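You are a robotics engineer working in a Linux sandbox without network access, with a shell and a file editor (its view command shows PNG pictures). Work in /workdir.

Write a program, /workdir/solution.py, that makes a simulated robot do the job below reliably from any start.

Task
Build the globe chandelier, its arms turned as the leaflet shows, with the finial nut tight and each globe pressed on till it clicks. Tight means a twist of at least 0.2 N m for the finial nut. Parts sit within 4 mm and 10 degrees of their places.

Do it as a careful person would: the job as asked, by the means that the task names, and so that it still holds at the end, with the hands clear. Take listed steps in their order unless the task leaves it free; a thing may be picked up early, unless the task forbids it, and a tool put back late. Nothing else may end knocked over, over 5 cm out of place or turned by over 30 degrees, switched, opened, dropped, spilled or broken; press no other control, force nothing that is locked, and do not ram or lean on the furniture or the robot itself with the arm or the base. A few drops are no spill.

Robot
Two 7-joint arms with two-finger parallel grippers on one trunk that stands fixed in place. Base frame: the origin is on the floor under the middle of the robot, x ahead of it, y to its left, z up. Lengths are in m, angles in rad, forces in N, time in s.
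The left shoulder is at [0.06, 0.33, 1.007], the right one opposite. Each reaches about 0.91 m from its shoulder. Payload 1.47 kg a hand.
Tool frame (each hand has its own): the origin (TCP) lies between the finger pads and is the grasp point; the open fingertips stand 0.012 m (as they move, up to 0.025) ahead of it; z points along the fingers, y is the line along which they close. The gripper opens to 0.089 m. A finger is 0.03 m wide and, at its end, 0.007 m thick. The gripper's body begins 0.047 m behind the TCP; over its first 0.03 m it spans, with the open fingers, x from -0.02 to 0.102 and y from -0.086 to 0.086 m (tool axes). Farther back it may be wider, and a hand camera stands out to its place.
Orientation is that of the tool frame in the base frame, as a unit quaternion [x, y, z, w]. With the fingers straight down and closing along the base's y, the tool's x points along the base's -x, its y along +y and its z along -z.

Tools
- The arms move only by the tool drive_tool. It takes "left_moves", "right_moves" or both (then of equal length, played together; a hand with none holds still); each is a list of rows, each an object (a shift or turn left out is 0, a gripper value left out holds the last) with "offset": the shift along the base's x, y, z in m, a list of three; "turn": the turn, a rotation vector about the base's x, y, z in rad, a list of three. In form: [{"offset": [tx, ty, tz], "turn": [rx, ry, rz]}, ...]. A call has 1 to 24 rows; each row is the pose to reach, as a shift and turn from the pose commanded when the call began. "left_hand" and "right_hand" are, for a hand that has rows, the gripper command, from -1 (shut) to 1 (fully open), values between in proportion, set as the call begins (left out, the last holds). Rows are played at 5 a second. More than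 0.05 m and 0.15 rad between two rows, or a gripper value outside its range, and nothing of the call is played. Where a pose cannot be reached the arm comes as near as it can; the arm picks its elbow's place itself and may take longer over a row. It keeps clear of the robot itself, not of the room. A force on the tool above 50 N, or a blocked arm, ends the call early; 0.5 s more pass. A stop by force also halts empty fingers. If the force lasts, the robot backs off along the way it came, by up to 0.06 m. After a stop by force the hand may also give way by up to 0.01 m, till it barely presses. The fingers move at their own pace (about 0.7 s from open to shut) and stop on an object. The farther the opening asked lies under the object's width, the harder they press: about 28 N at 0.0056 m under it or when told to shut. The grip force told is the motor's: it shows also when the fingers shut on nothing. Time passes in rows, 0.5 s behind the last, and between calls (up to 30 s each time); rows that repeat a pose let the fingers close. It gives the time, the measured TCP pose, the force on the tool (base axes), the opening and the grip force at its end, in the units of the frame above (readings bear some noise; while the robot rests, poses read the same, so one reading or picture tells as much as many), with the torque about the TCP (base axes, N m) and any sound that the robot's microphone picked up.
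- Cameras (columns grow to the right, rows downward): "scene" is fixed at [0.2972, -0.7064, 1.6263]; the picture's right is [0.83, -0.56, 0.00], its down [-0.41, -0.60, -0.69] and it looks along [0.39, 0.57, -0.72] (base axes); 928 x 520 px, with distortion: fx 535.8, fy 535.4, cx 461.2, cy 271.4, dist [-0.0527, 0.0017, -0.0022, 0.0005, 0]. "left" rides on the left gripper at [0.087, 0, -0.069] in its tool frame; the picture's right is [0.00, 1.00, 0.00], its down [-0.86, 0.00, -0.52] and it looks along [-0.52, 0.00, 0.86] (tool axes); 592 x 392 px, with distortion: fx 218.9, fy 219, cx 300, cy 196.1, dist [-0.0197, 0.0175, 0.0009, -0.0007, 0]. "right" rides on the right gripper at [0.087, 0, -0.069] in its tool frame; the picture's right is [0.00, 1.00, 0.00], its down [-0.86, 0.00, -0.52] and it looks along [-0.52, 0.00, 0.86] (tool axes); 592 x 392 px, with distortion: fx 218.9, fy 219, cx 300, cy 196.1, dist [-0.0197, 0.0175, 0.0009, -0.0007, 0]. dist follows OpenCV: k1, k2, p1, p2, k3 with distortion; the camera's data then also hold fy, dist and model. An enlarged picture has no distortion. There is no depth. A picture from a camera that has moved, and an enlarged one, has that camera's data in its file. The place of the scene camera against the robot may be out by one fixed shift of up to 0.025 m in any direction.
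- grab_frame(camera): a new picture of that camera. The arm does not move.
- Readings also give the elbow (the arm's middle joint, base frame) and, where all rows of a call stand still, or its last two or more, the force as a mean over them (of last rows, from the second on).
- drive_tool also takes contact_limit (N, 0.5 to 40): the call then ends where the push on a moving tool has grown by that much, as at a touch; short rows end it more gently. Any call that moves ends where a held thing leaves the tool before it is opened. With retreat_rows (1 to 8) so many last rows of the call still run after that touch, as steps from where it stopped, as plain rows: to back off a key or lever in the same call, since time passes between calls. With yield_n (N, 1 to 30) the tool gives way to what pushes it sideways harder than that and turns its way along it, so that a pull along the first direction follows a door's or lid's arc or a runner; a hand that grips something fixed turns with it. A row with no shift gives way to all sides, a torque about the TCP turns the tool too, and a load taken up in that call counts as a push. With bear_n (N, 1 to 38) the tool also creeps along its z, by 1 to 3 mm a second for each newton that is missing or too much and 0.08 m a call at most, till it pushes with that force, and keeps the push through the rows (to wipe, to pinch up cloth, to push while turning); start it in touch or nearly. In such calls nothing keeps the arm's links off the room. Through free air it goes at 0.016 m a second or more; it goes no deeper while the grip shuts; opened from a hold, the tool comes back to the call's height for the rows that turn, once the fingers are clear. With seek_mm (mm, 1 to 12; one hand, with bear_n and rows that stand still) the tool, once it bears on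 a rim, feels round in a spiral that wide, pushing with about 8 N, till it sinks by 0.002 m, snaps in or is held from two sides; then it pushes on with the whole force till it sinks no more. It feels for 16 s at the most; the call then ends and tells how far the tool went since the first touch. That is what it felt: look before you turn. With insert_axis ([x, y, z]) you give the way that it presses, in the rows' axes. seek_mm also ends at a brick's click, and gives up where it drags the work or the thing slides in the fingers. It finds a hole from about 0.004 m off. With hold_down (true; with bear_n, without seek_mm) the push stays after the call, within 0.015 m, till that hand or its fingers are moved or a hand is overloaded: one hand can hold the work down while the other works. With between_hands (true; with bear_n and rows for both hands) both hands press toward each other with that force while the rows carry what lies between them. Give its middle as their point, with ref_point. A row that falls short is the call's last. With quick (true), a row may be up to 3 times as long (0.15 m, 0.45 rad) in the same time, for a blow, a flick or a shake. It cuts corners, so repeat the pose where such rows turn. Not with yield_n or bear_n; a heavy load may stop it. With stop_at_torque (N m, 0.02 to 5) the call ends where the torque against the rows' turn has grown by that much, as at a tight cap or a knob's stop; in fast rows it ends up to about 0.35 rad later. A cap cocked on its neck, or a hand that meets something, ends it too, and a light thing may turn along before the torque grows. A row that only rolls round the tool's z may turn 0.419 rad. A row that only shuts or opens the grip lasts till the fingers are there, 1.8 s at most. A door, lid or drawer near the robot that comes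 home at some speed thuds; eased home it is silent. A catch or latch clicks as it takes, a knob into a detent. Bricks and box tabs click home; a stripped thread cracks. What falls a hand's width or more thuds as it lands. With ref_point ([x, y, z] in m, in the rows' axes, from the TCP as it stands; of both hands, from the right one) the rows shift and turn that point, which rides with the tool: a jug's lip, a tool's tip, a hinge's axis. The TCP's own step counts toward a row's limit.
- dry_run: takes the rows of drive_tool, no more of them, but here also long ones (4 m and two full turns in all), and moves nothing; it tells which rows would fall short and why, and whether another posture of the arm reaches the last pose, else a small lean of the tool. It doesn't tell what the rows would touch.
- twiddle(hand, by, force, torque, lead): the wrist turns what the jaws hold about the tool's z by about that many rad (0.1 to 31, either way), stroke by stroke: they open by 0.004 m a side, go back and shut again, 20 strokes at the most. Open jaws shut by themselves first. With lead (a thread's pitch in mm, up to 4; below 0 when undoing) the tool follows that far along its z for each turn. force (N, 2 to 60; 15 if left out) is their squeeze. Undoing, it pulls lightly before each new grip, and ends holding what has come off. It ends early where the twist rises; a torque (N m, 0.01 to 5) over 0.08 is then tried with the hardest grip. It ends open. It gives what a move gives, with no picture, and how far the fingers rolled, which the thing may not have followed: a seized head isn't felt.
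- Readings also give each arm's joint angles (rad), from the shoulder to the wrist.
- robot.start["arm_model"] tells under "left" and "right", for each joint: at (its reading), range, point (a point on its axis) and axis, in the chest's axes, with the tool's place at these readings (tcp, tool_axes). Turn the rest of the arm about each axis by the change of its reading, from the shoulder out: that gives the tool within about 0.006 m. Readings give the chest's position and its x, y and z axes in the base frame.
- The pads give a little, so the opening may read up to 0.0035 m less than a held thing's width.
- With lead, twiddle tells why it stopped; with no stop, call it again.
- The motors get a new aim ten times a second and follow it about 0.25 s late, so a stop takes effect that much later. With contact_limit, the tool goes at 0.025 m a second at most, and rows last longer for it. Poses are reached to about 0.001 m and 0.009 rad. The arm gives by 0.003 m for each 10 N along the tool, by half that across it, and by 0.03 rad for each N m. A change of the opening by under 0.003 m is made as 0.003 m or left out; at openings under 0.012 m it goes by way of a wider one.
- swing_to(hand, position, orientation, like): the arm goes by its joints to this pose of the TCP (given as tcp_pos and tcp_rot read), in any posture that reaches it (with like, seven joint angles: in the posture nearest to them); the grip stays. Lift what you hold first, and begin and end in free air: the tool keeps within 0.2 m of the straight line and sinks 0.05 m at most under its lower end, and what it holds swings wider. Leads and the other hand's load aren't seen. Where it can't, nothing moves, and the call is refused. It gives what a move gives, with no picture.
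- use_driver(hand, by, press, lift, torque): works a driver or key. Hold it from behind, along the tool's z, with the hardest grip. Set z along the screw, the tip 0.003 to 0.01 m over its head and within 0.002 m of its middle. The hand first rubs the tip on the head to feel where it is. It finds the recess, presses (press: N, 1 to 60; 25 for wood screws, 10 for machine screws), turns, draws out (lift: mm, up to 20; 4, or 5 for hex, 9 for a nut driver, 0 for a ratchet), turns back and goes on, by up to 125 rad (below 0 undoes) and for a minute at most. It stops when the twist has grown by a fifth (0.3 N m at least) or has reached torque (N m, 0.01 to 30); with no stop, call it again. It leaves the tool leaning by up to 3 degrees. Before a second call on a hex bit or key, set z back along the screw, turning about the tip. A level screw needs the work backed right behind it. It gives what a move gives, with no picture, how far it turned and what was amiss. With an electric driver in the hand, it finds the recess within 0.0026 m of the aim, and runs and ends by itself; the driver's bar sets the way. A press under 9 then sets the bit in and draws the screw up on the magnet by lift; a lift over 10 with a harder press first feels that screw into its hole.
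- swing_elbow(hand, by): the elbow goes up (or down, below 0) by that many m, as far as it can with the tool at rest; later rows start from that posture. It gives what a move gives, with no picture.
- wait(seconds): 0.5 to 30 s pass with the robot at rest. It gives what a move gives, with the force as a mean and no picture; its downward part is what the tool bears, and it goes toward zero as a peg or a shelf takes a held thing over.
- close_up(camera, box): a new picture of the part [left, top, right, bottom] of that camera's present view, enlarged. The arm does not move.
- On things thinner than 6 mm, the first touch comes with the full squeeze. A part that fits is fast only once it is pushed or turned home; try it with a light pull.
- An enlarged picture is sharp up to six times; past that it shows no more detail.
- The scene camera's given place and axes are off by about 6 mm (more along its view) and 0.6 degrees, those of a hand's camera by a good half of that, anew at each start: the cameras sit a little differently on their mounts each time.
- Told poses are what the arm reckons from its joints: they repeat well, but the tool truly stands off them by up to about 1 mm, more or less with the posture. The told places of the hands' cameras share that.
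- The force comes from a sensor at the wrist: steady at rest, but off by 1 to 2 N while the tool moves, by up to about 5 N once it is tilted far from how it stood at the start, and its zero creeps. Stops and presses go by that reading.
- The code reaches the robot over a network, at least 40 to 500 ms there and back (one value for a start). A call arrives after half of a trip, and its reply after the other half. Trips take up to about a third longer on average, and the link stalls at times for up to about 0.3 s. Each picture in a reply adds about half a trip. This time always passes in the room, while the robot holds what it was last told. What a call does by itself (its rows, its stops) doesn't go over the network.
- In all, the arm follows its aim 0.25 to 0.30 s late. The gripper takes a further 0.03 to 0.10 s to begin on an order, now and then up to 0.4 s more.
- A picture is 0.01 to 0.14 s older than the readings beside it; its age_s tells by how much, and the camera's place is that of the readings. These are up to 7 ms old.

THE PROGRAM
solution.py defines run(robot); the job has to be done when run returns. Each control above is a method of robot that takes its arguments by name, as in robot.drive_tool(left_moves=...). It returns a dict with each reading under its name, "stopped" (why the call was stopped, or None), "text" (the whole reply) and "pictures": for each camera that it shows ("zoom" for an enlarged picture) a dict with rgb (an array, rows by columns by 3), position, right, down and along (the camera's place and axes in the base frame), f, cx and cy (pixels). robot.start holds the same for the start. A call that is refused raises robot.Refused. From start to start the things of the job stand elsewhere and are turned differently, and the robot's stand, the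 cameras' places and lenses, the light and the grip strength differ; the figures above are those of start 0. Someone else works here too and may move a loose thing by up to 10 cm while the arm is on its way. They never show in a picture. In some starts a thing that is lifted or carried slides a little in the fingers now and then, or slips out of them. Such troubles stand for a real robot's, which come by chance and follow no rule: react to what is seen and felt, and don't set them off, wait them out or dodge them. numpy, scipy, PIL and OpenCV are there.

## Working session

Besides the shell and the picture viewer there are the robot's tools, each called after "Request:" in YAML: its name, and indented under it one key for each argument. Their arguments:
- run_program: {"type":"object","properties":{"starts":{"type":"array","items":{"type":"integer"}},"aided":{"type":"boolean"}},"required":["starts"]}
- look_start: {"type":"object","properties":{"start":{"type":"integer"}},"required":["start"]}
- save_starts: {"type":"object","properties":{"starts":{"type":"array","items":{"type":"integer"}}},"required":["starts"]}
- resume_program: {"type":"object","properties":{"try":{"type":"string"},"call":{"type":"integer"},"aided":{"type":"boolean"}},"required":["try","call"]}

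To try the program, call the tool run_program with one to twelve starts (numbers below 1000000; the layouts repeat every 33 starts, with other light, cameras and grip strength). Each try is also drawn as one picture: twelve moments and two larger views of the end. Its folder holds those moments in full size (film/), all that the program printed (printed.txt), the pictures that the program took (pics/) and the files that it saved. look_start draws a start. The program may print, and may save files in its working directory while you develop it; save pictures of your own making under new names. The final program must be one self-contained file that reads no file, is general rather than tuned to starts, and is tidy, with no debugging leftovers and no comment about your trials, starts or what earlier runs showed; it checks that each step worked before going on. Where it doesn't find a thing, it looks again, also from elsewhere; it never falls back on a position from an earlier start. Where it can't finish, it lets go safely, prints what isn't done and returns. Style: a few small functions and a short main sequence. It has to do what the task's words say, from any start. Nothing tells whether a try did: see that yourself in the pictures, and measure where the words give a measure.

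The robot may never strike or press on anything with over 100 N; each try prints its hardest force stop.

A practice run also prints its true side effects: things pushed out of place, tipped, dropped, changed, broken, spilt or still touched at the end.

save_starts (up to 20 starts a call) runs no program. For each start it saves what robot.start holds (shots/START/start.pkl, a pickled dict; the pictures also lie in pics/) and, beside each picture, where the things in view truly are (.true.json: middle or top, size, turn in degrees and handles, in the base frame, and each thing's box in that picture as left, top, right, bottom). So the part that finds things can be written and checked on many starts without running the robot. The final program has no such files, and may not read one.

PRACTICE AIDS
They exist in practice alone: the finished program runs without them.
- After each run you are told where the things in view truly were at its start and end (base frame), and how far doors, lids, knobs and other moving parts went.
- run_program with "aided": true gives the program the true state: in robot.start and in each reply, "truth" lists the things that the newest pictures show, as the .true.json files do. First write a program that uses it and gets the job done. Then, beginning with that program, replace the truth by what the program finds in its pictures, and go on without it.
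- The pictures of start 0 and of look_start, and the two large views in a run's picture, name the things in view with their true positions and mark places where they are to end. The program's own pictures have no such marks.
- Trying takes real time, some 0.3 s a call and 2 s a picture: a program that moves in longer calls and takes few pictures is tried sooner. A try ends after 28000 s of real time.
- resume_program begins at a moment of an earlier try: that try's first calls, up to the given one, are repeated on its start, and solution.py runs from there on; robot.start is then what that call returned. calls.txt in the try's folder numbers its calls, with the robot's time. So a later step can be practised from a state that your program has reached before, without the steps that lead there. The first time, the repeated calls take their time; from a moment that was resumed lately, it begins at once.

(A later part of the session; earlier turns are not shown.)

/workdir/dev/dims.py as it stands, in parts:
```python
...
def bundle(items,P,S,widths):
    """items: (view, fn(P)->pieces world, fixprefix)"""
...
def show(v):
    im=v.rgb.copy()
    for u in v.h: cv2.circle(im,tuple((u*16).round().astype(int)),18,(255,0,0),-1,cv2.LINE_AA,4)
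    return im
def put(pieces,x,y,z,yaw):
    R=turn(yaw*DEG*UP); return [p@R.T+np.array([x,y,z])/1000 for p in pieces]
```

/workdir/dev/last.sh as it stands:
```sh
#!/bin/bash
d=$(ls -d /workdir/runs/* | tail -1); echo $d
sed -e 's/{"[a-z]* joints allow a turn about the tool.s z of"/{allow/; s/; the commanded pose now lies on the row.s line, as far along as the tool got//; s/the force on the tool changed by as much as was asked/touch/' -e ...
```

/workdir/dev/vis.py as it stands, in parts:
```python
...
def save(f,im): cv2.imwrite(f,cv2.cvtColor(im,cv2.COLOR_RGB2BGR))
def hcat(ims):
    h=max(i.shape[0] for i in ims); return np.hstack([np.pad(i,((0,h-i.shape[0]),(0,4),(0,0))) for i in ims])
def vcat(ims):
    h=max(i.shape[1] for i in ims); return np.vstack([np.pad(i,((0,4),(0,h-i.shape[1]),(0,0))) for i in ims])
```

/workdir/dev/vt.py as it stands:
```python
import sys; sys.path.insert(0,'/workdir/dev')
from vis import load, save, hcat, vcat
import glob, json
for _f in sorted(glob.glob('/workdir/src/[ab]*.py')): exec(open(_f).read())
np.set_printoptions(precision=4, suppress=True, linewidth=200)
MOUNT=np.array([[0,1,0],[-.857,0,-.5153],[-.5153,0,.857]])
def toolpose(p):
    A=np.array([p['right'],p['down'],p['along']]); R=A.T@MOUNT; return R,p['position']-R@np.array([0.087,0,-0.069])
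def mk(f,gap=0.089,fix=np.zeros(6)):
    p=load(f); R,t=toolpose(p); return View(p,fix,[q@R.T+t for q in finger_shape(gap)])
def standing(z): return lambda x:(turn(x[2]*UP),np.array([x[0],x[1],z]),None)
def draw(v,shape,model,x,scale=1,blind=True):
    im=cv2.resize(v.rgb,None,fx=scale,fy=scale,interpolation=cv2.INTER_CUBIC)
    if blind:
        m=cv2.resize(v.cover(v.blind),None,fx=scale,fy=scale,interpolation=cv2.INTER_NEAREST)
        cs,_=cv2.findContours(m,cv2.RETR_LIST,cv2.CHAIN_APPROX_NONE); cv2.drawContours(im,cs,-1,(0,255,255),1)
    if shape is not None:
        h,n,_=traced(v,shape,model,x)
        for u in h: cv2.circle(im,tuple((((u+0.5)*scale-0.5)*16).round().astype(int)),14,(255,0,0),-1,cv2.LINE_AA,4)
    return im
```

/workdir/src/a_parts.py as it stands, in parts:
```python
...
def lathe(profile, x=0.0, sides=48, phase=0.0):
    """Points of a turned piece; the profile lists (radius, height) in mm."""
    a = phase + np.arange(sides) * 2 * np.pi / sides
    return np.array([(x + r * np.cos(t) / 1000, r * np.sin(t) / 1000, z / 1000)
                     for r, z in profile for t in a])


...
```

View /tmp/a.png

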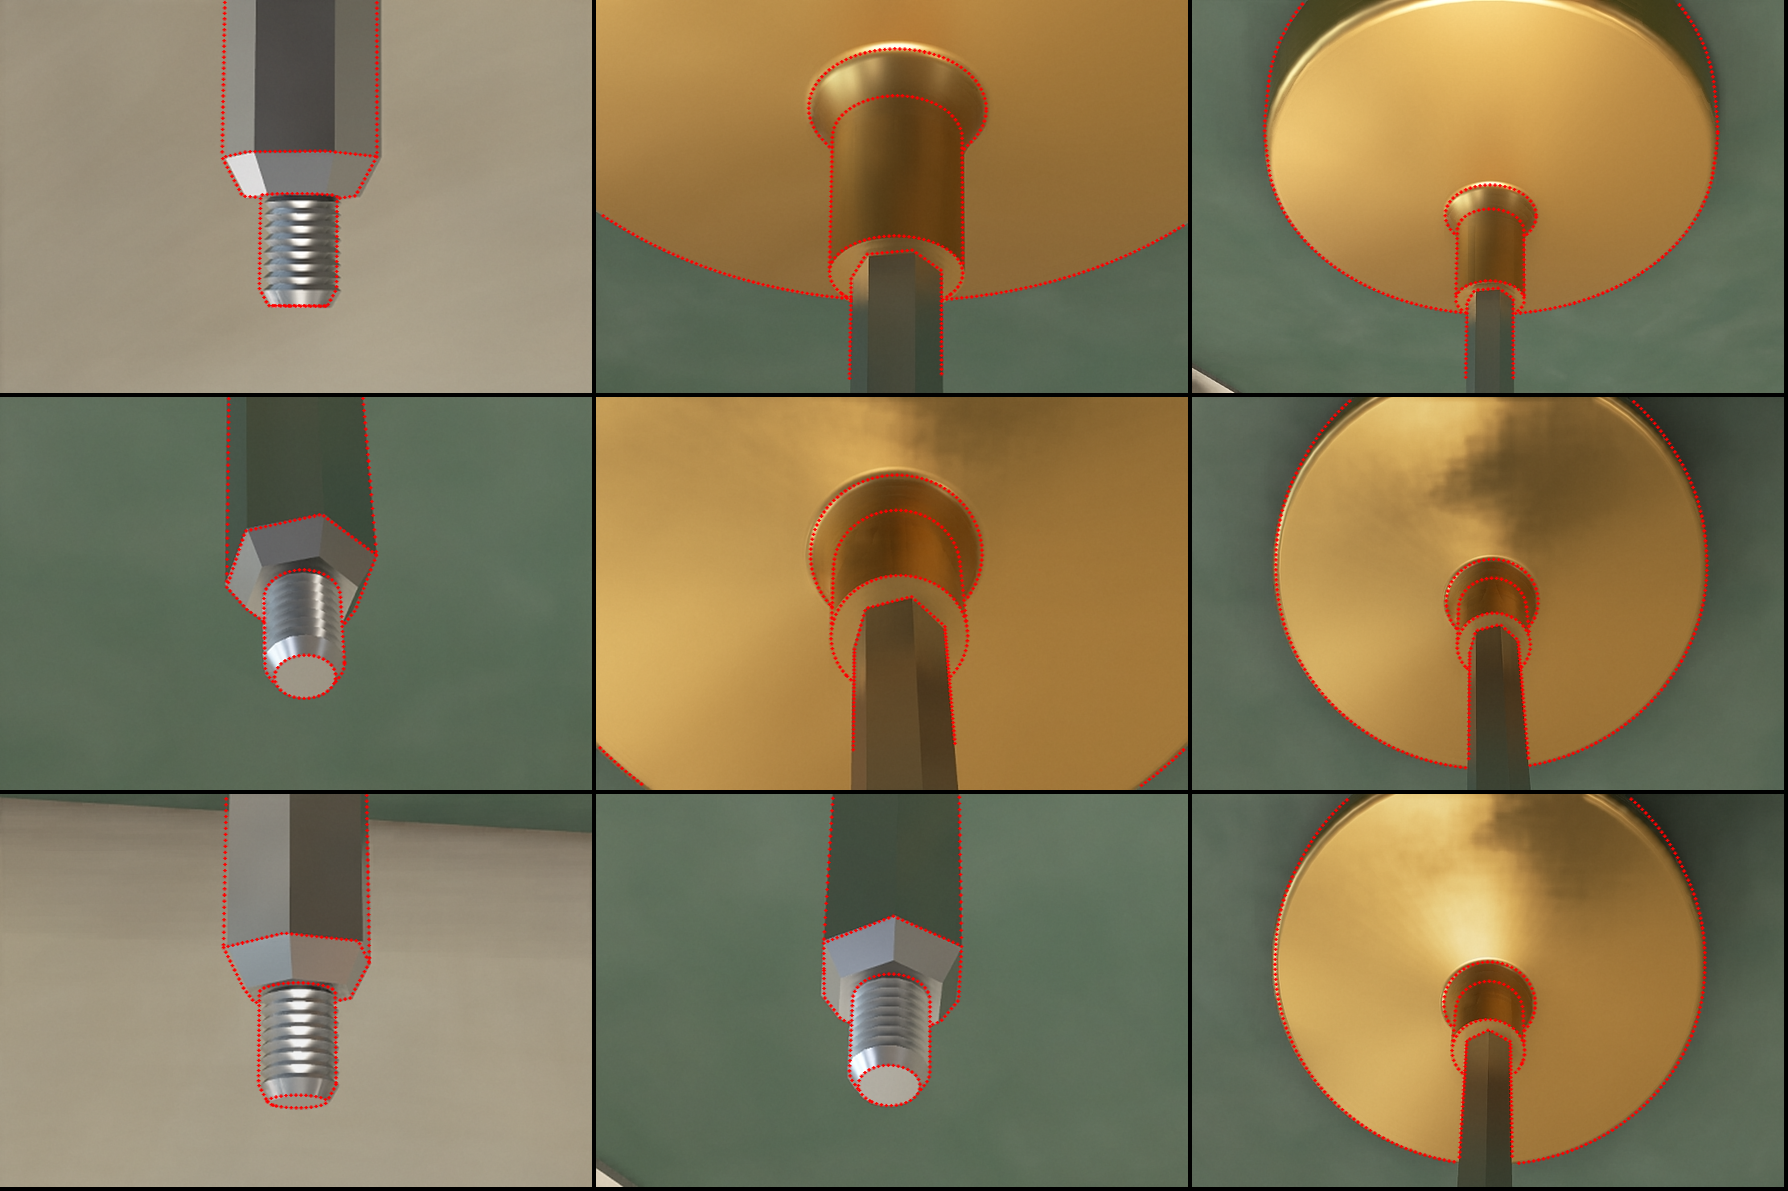

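View /tmp/b.png

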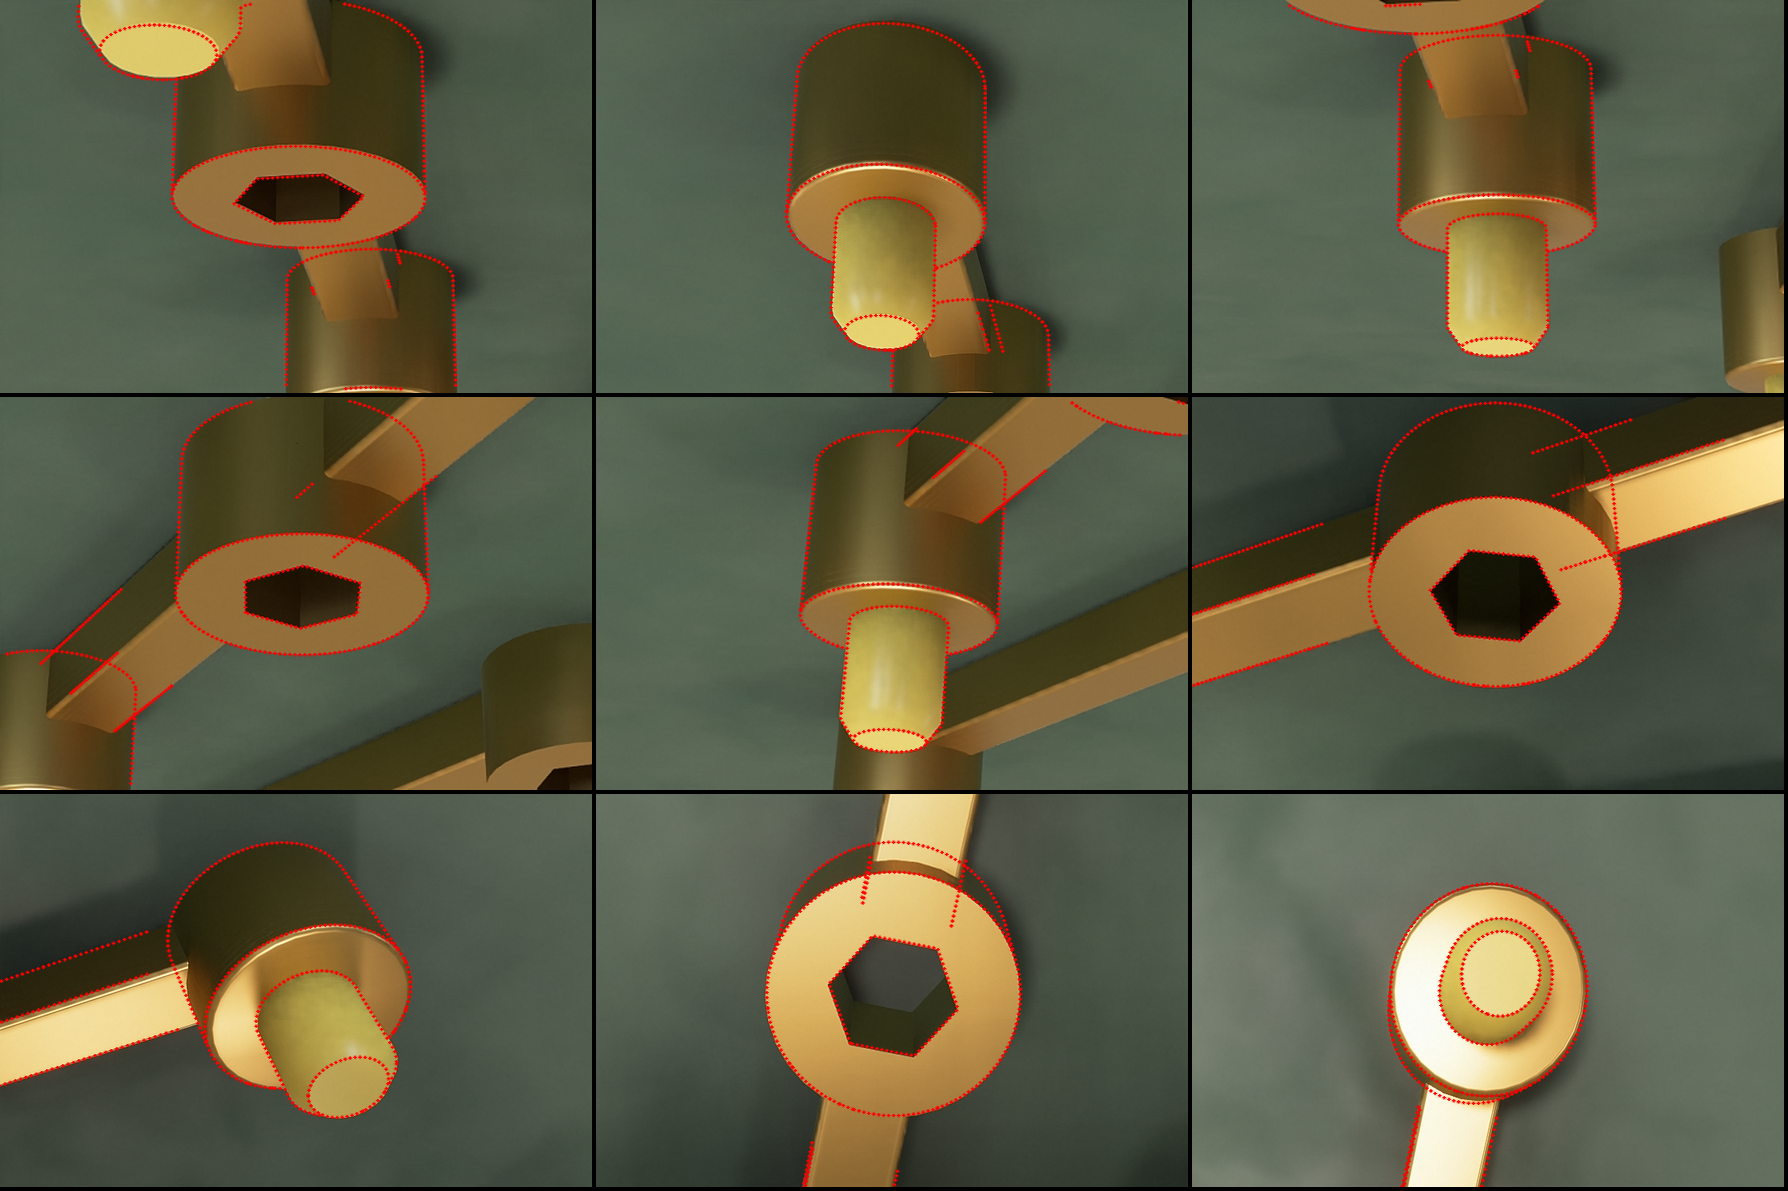

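```bash
cd /workdir && dev/last.sh 200 | grep -E "^(nut|sleeve|globe) \[" ; cat > /tmp/d2.py <<'EOF'
exec(open('/workdir/dev/dims.py').read())
d='runs/009_start0/pics/'
P=dict(nx=758,ny=-461,nR=13.5,nh=15,nR2=9,nh2=22.5,nR3=5,nh3=25,nt=26, sx=576,sy=-455,sR=12,sh=30,sb=8.5,gx=569,gy=-335,gR=26.5,gz=24.5)
S={k:2.0 for k in P}
for k in ('nx','ny','sx','sy','gx','gy'): S[k]=0.4
for k in ('sh','nt'): S[k]=0.1
for i in range(6): P['R%d'%i]=0; S['R%d'%i]=3 if i<3 else .4
def nut(P):
    g=type('g',(),P); return put([lathe([(g.nR,0),(g.nR,g.nh)]),lathe([(g.nR,g.nh),(g.nR2,g.nh2),(g.nR3,g.nh3),(0,g.nt)])],g.nx,g.ny,740,0)
def sl(P):
    g=type('g',(),P); return put([lathe([(g.sR,0),(g.sR,g.sh)]),lathe([(g.sR,g.sh)]),lathe([(g.sb,g.sh)])],g.sx,g.sy,740,0)
def gl(P):
    g=type('g',(),P); return put([lathe([(g.gR*np.cos(a),g.gz+g.gR*np.sin(a)) for a in np.arange(-66,91,6)*DEG],sides=60)],g.gx,g.gy,750,0)
its=[(mk(d+'%03d_zoom'%n),fn,'R') for fn,ns in ((nut,(93,99,105)),(sl,(112,118,124)),(gl,(131,137,143))) for n in ns]
bundle(its,P,S,[16,16,14,10,7,5,4,3,2,2,1.5,1.5])
ims=[show(i[0]) for i in its]
save('/tmp/a.png',vcat([hcat([ims[k] for k in r]) for r in ((0,1,2),(3,4,5),(6,7,8))]))
EOF
time python /tmp/d2.py
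```

```text
nut [ 0.758 -0.461  0.753]
sleeve [ 0.576 -0.455  0.755]
globe [ 0.569 -0.335  0.775]
16 0.516; 16 0.567; 14 0.614; 10 0.653; 7 0.702; 5 0.662; 4 0.636; 3 0.623; 2 0.637; 2 0.661; 1.5 0.633; 1.5 0.635; 
nx=757.94(0.18), ny=-461.45(0.21), nR=12.76(0.13), nh=17.57(0.21), nR2=9.83(0.32), nh2=23.31(0.29), nR3=5.00(2.00), nh3=25.00(2.00), nt=26.00(0.10), sx=576.11(0.19), sy=-454.25(0.20), sR=11.98(0.09), sh=29.96(0.09), sb=8.45(0.07), gx=569.23(0.19), gy=-334.75(0.20), gR=27.03(0.16), gz=23.38(0.18), R0=-0.74(0.45), R1=-1.68(0.49), R2=-3.48(1.12), R3=-0.67(0.12), R4=-0.19(0.11), R5=-0.03(0.26)
real	0m6.248s
user	0m7.168s
sys	0m0.186s
```

View /tmp/a.png

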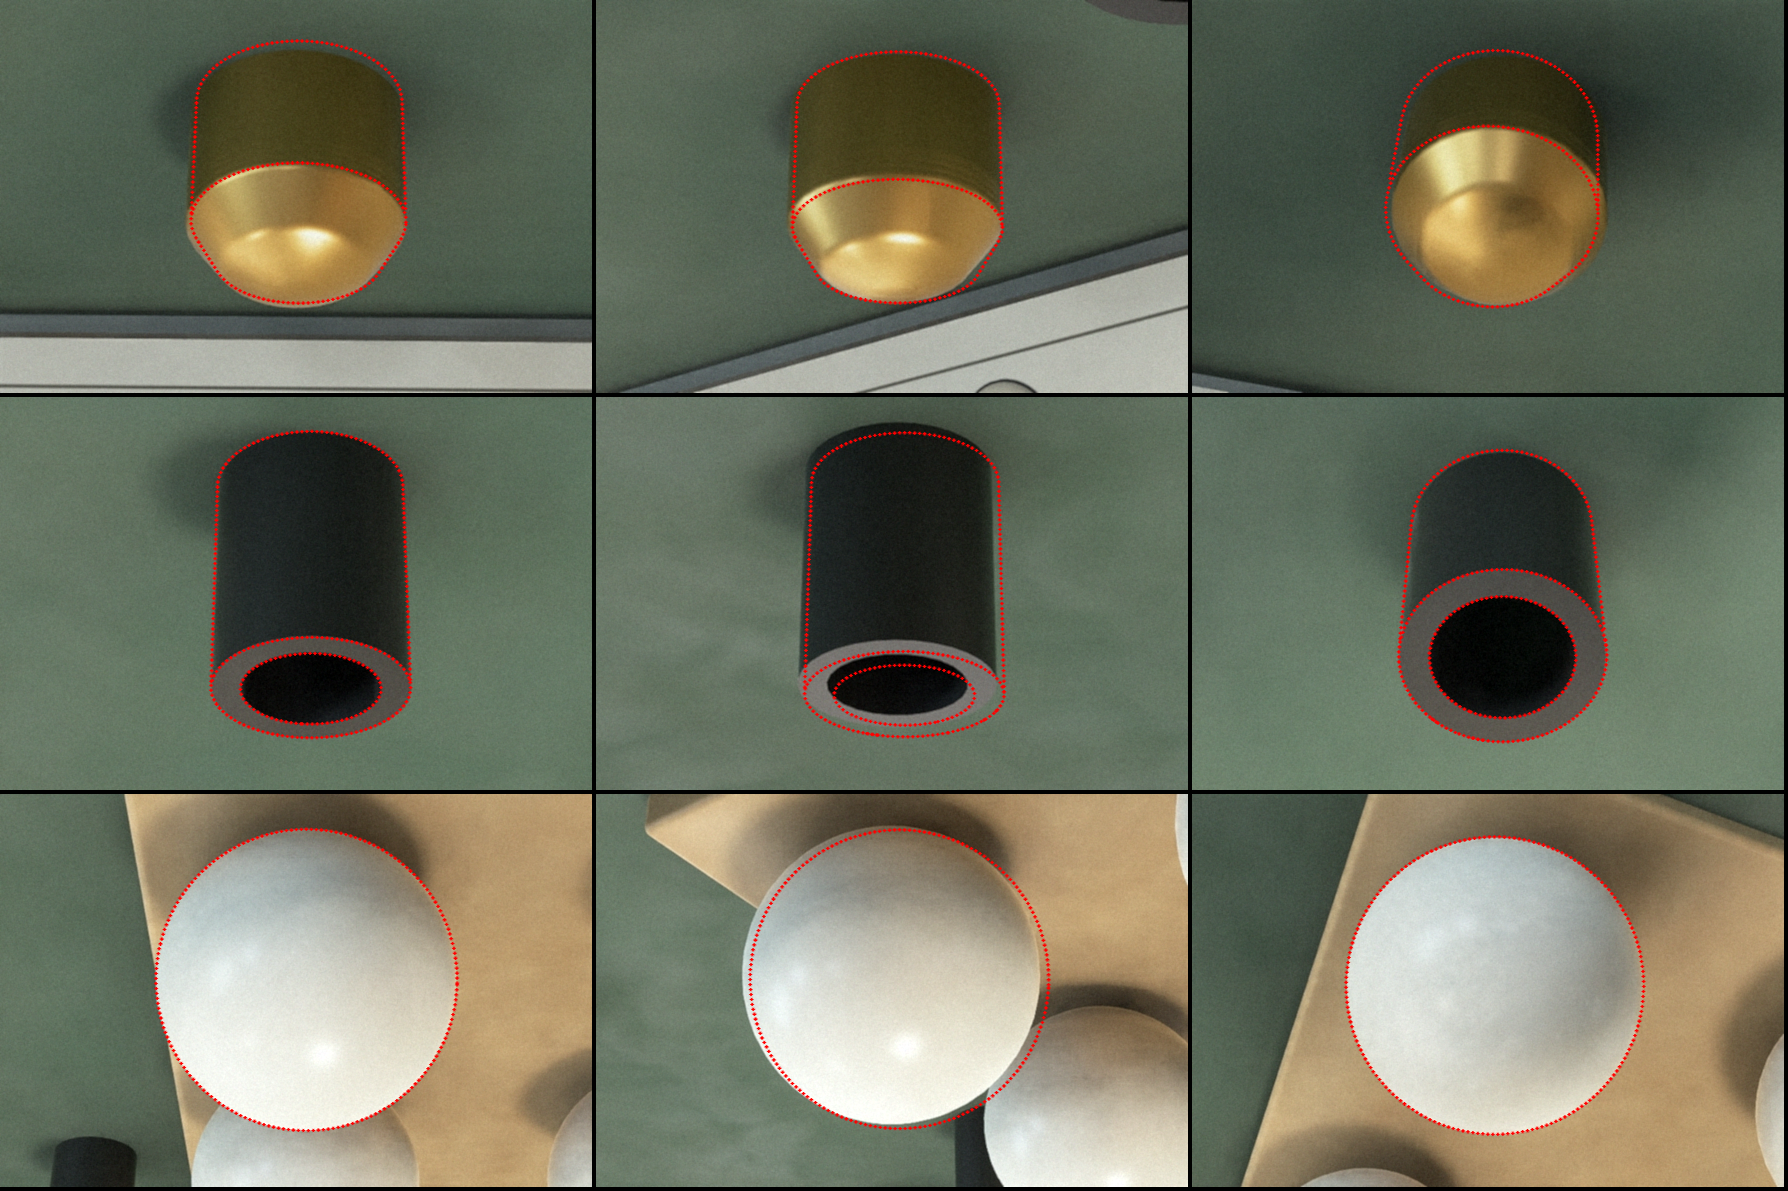

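```bash
cd /workdir && cat > /tmp/d2.py <<'EOF'
exec(open('/workdir/dev/dims.py').read())
d='runs/009_start0/pics/'
P=dict(nx=758,ny=-461,nR=13.5,nh=16,nR2=9,nh2=23.5,nt=26, sx=576,sy=-455,sR=12,sh=30,sb=8.5,gx=569,gy=-335,gR=26.5,gz=24.5)
S={k:2.0 for k in P}
for k in ('nx','ny','sx','sy','gx','gy'): S[k]=0.3
for k in ('sh','nt','gz'): S[k]=0.05
for i in range(6): P['R%d'%i]=0; S['R%d'%i]=3 if i<3 else .4
def nut(P):
    g=type('g',(),P); return put([lathe([(g.nR,0),(g.nR,g.nh)]),lathe([(g.nR,g.nh),(g.nR2,g.nh2),(0,g.nt)])],g.nx,g.ny,740,0)
def sl(P):
    g=type('g',(),P); return put([lathe([(g.sR,0),(g.sR,g.sh)]),lathe([(g.sR,g.sh)]),lathe([(g.sb,g.sh)])],g.sx,g.sy,740,0)
def gl(P):
    g=type('g',(),P); return put([lathe([(g.gR*np.cos(a),g.gz+g.gR*np.sin(a)) for a in np.arange(-66,91,6)*DEG],sides=60)],g.gx,g.gy,750,0)
def free(fn,n,v):
    for a in 'uv': P[a+str(n)]=0; S[a+str(n)]=1.0
    return lambda P:[p+(v.told[0]*P['u%d'%n]+v.told[1]*P['v%d'%n])/1000 for p in fn(P)]
its=[]
for fn,ns in ((nut,(93,99,105)),(sl,(112,118,124)),(gl,(131,137,143))):
    for n in ns:
        v=mk(d+'%03d_zoom'%n); its.append((v,free(fn,n,v),'R'))
bundle(its,P,S,[16,16,14,10,7,5,4,3,2,2,1.5,1.5])
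ims=[show(i[0]) for i in its]
save('/tmp/a.png',cv2.resize(vcat([hcat([ims[k] for k in r]) for r in ((0,1,2),(3,4,5),(6,7,8))]),None,fx=.7,fy=.7,interpolation=cv2.INTER_AREA))
EOF
time python /tmp/d2.py; dev/last.sh 330 | grep -E "^(nut|sleeve|globe|stem|arm) (left|right)" | sed 's/F \[.*q /q /'
```

```text
16 0.811; 16 0.924; 14 0.938; 10 0.949; 7 0.956; 5 0.962; 4 0.965; 3 0.969; 2 0.971; 2 0.969; 1.5 0.971; 1.5 0.967; 
nx=758.11(0.29), ny=-461.07(0.28), nR=13.31(0.07), nh=16.88(0.12), nR2=8.83(0.29), nh2=23.05(0.26), nt=26.00(0.05), sx=575.97(0.28), sy=-454.81(0.27), sR=11.90(0.06), sh=30.00(0.05), sb=8.38(0.06), gx=568.83(0.28), gy=-334.90(0.27), gR=26.90(0.11), gz=24.49(0.05), R0=-0.86(0.99), R1=0.45(0.74), R2=-3.32(0.80), R3=-0.12(0.18), R4=-0.10(0.26), R5=-0.23(0.23), u93=-0.72(0.41), v93=1.18(0.37), u99=-0.78(0.41), v99=0.60(0.37), u105=0.48(0.41), v105=1.05(0.40), u112=0.90(0.40), v112=0.02(0.36), u118=-0.10(0.41), v118=-1.41(0.36), u124=0.64(0.42), v124=0.71(0.40), u131=0.31(0.41), v131=-0.77(0.37), u137=-0.92(0.42), v137=-1.64(0.37), u143=0.29(0.43), v143=0.22(0.40)
stem left t 6.5 p [0.6417 0.0768 0.9461] rv [ -7.92 -44.66 -18.55] q [0.321, 0.265, -0.007, 2.11, -0.812, -0.033, -2.346] stop None {allow: [0.873, -6.283]}
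stem left t 14.5 p [0.6573 0.1237 0.9217] rv [-15.82 -37.51 -43.26] q [-0.899, 0.908, 1.3, 1.979, -1.096, 0.428, -3.009] stop None {allow: [0.175, -6.283]}
stem left t 21.9 p [0.6407 0.0233 0.9596] rv [  2.67 -30.06   9.63] q [-0.164, 0.583, 0.946, 1.651, -1.066, 0.986, -1.792] stop None {allow: [1.222, -5.061]}
stem left t 28.9 p [0.6987 0.0561 0.9962] rv [  0.23  -3.35 -26.01] q [0.244, 1.098, 0.923, 0.393, -0.836, 1.735, -3.037] stop None {'left hand out of reach, approached as far as the arm can': 'row 1 (row 1: joint 7 at its end (1 is at the shoulder); short by 0.009 m and 0.
stem left t 34.8 p [0.6975 0.05   0.9956] rv [  0.46  -3.68 -14.25] q [0.283, 1.091, 0.803, 0.374, -0.745, 1.723, -2.843] stop None {'left hand out of reach, approached as far as the arm can': 'row 2 (row 2: the arm is stretched; short by 0.006 m and 0.122 rad)', "left joint
stem left t 41.0 p [0.703  0.0735 0.9946] rv [ -2.81  -6.9  -38.92] q [-0.099, 1.309, 1.873, 0.824, -1.583, 1.841, -3.061] stop None {'left hand out of reach, approached as far as the arm can': 'row 1 (row 1: joint 7 at its end (1 is at the shoulder); short by 0.006 m and
arm left t 50.5 p [0.5555 0.2418 0.8547] rv [ -0.23 -35.17   0.  ] q [-1.292, 1.684, 1.695, 2.484, -2.107, 1.487, -1.981] stop None {allow: [1.222, -5.061]}
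arm left t 57.4 p [0.6089 0.1884 0.8499] rv [ 10.4  -28.73  39.02] q [-0.707, 1.581, 1.749, 1.998, -2.011, 1.922, -1.283] stop None {allow: [1.745, -4.538]}
arm left t 64.2 p [0.6649 0.2101 0.8576] rv [ 6.29 -9.01 75.02] q [-0.525, 1.641, 1.913, 1.461, -1.843, 1.998, -0.983] stop None {allow: [2.094, -4.189]}
arm left t 71.7 p [0.6839 0.2464 0.863 ] rv [-2.43 14.91 19.87] q [-0.374, 1.56, 1.958, 0.88, -1.606, 2.047, -2.243] stop None {allow: [0.698, -5.236]}
nut right t 82.8 p [ 0.6833 -0.4606  0.8505] rv [ -0.23 -24.96   0.  ] q [1.932, -0.925, -1.977, 1.84, -1.204, 0.688, -2.653] stop None {allow: [6.283, -0.349]}
nut right t 88.6 p [ 0.6895 -0.4141  0.8435] rv [ -9.29 -28.82 -34.12] q [2.236, -0.749, -2.166, 1.852, -1.4, 0.789, -1.696] stop None {allow: [4.887, -1.222]}
nut right t 94.5 p [ 0.7429 -0.4567  0.8429] rv [-1.38 -4.36 11.71] q [2.363, -1.501, -1.443, 1.068, -1.609, 1.646, -3.058] stop None {'right hand out of reach, approached as far as the arm can': 'row 1 (row 1: joint 7 at its end (1 is at the shoulder); short by 0.006 m and
sleeve right t 102.6 p [ 0.5013 -0.4551  0.8519] rv [  0.12 -25.07   0.  ] q [1.25, -1.651, -1.424, 2.487, -1.747, 1.36, -2.541] stop None {allow: [5.585, -0.524]}
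sleeve right t 108.3 p [ 0.5081 -0.4076  0.8455] rv [ -9.18 -28.6  -34.13] q [1.518, -1.527, -1.412, 2.545, -1.932, 1.604, -1.625] stop None {allow: [4.712, -1.396]}
sleeve right t 114.7 p [ 0.5703 -0.4574  0.8403] rv [-0.23  0.   19.92] q [1.794, -1.508, -1.412, 1.874, -1.466, 1.705, -2.95] stop None {allow: [6.283, 0.0]}
globe right t 122.2 p [ 0.4944 -0.3349  0.8729] rv [  0.12 -25.29  -0.12] q [1.503, -1.599, -1.332, 2.578, -1.74, 1.461, -2.196] stop None {allow: [5.236, -0.873]}
globe right t 127.8 p [ 0.5018 -0.2881  0.865 ] rv [ -9.3  -28.85 -34.26] q [1.874, -1.398, -1.344, 2.499, -1.789, 1.712, -1.316] stop None {allow: [4.538, -1.745]}
globe right t 133.9 p [ 0.5636 -0.3375  0.8608] rv [-0.46  0.12 20.04] q [1.974, -1.489, -1.365, 1.946, -1.422, 1.738, -2.693] stop None {allow: [6.283, -0.349]}
real	0m8.536s
user	0m9.635s
sys	0m0.188s
```

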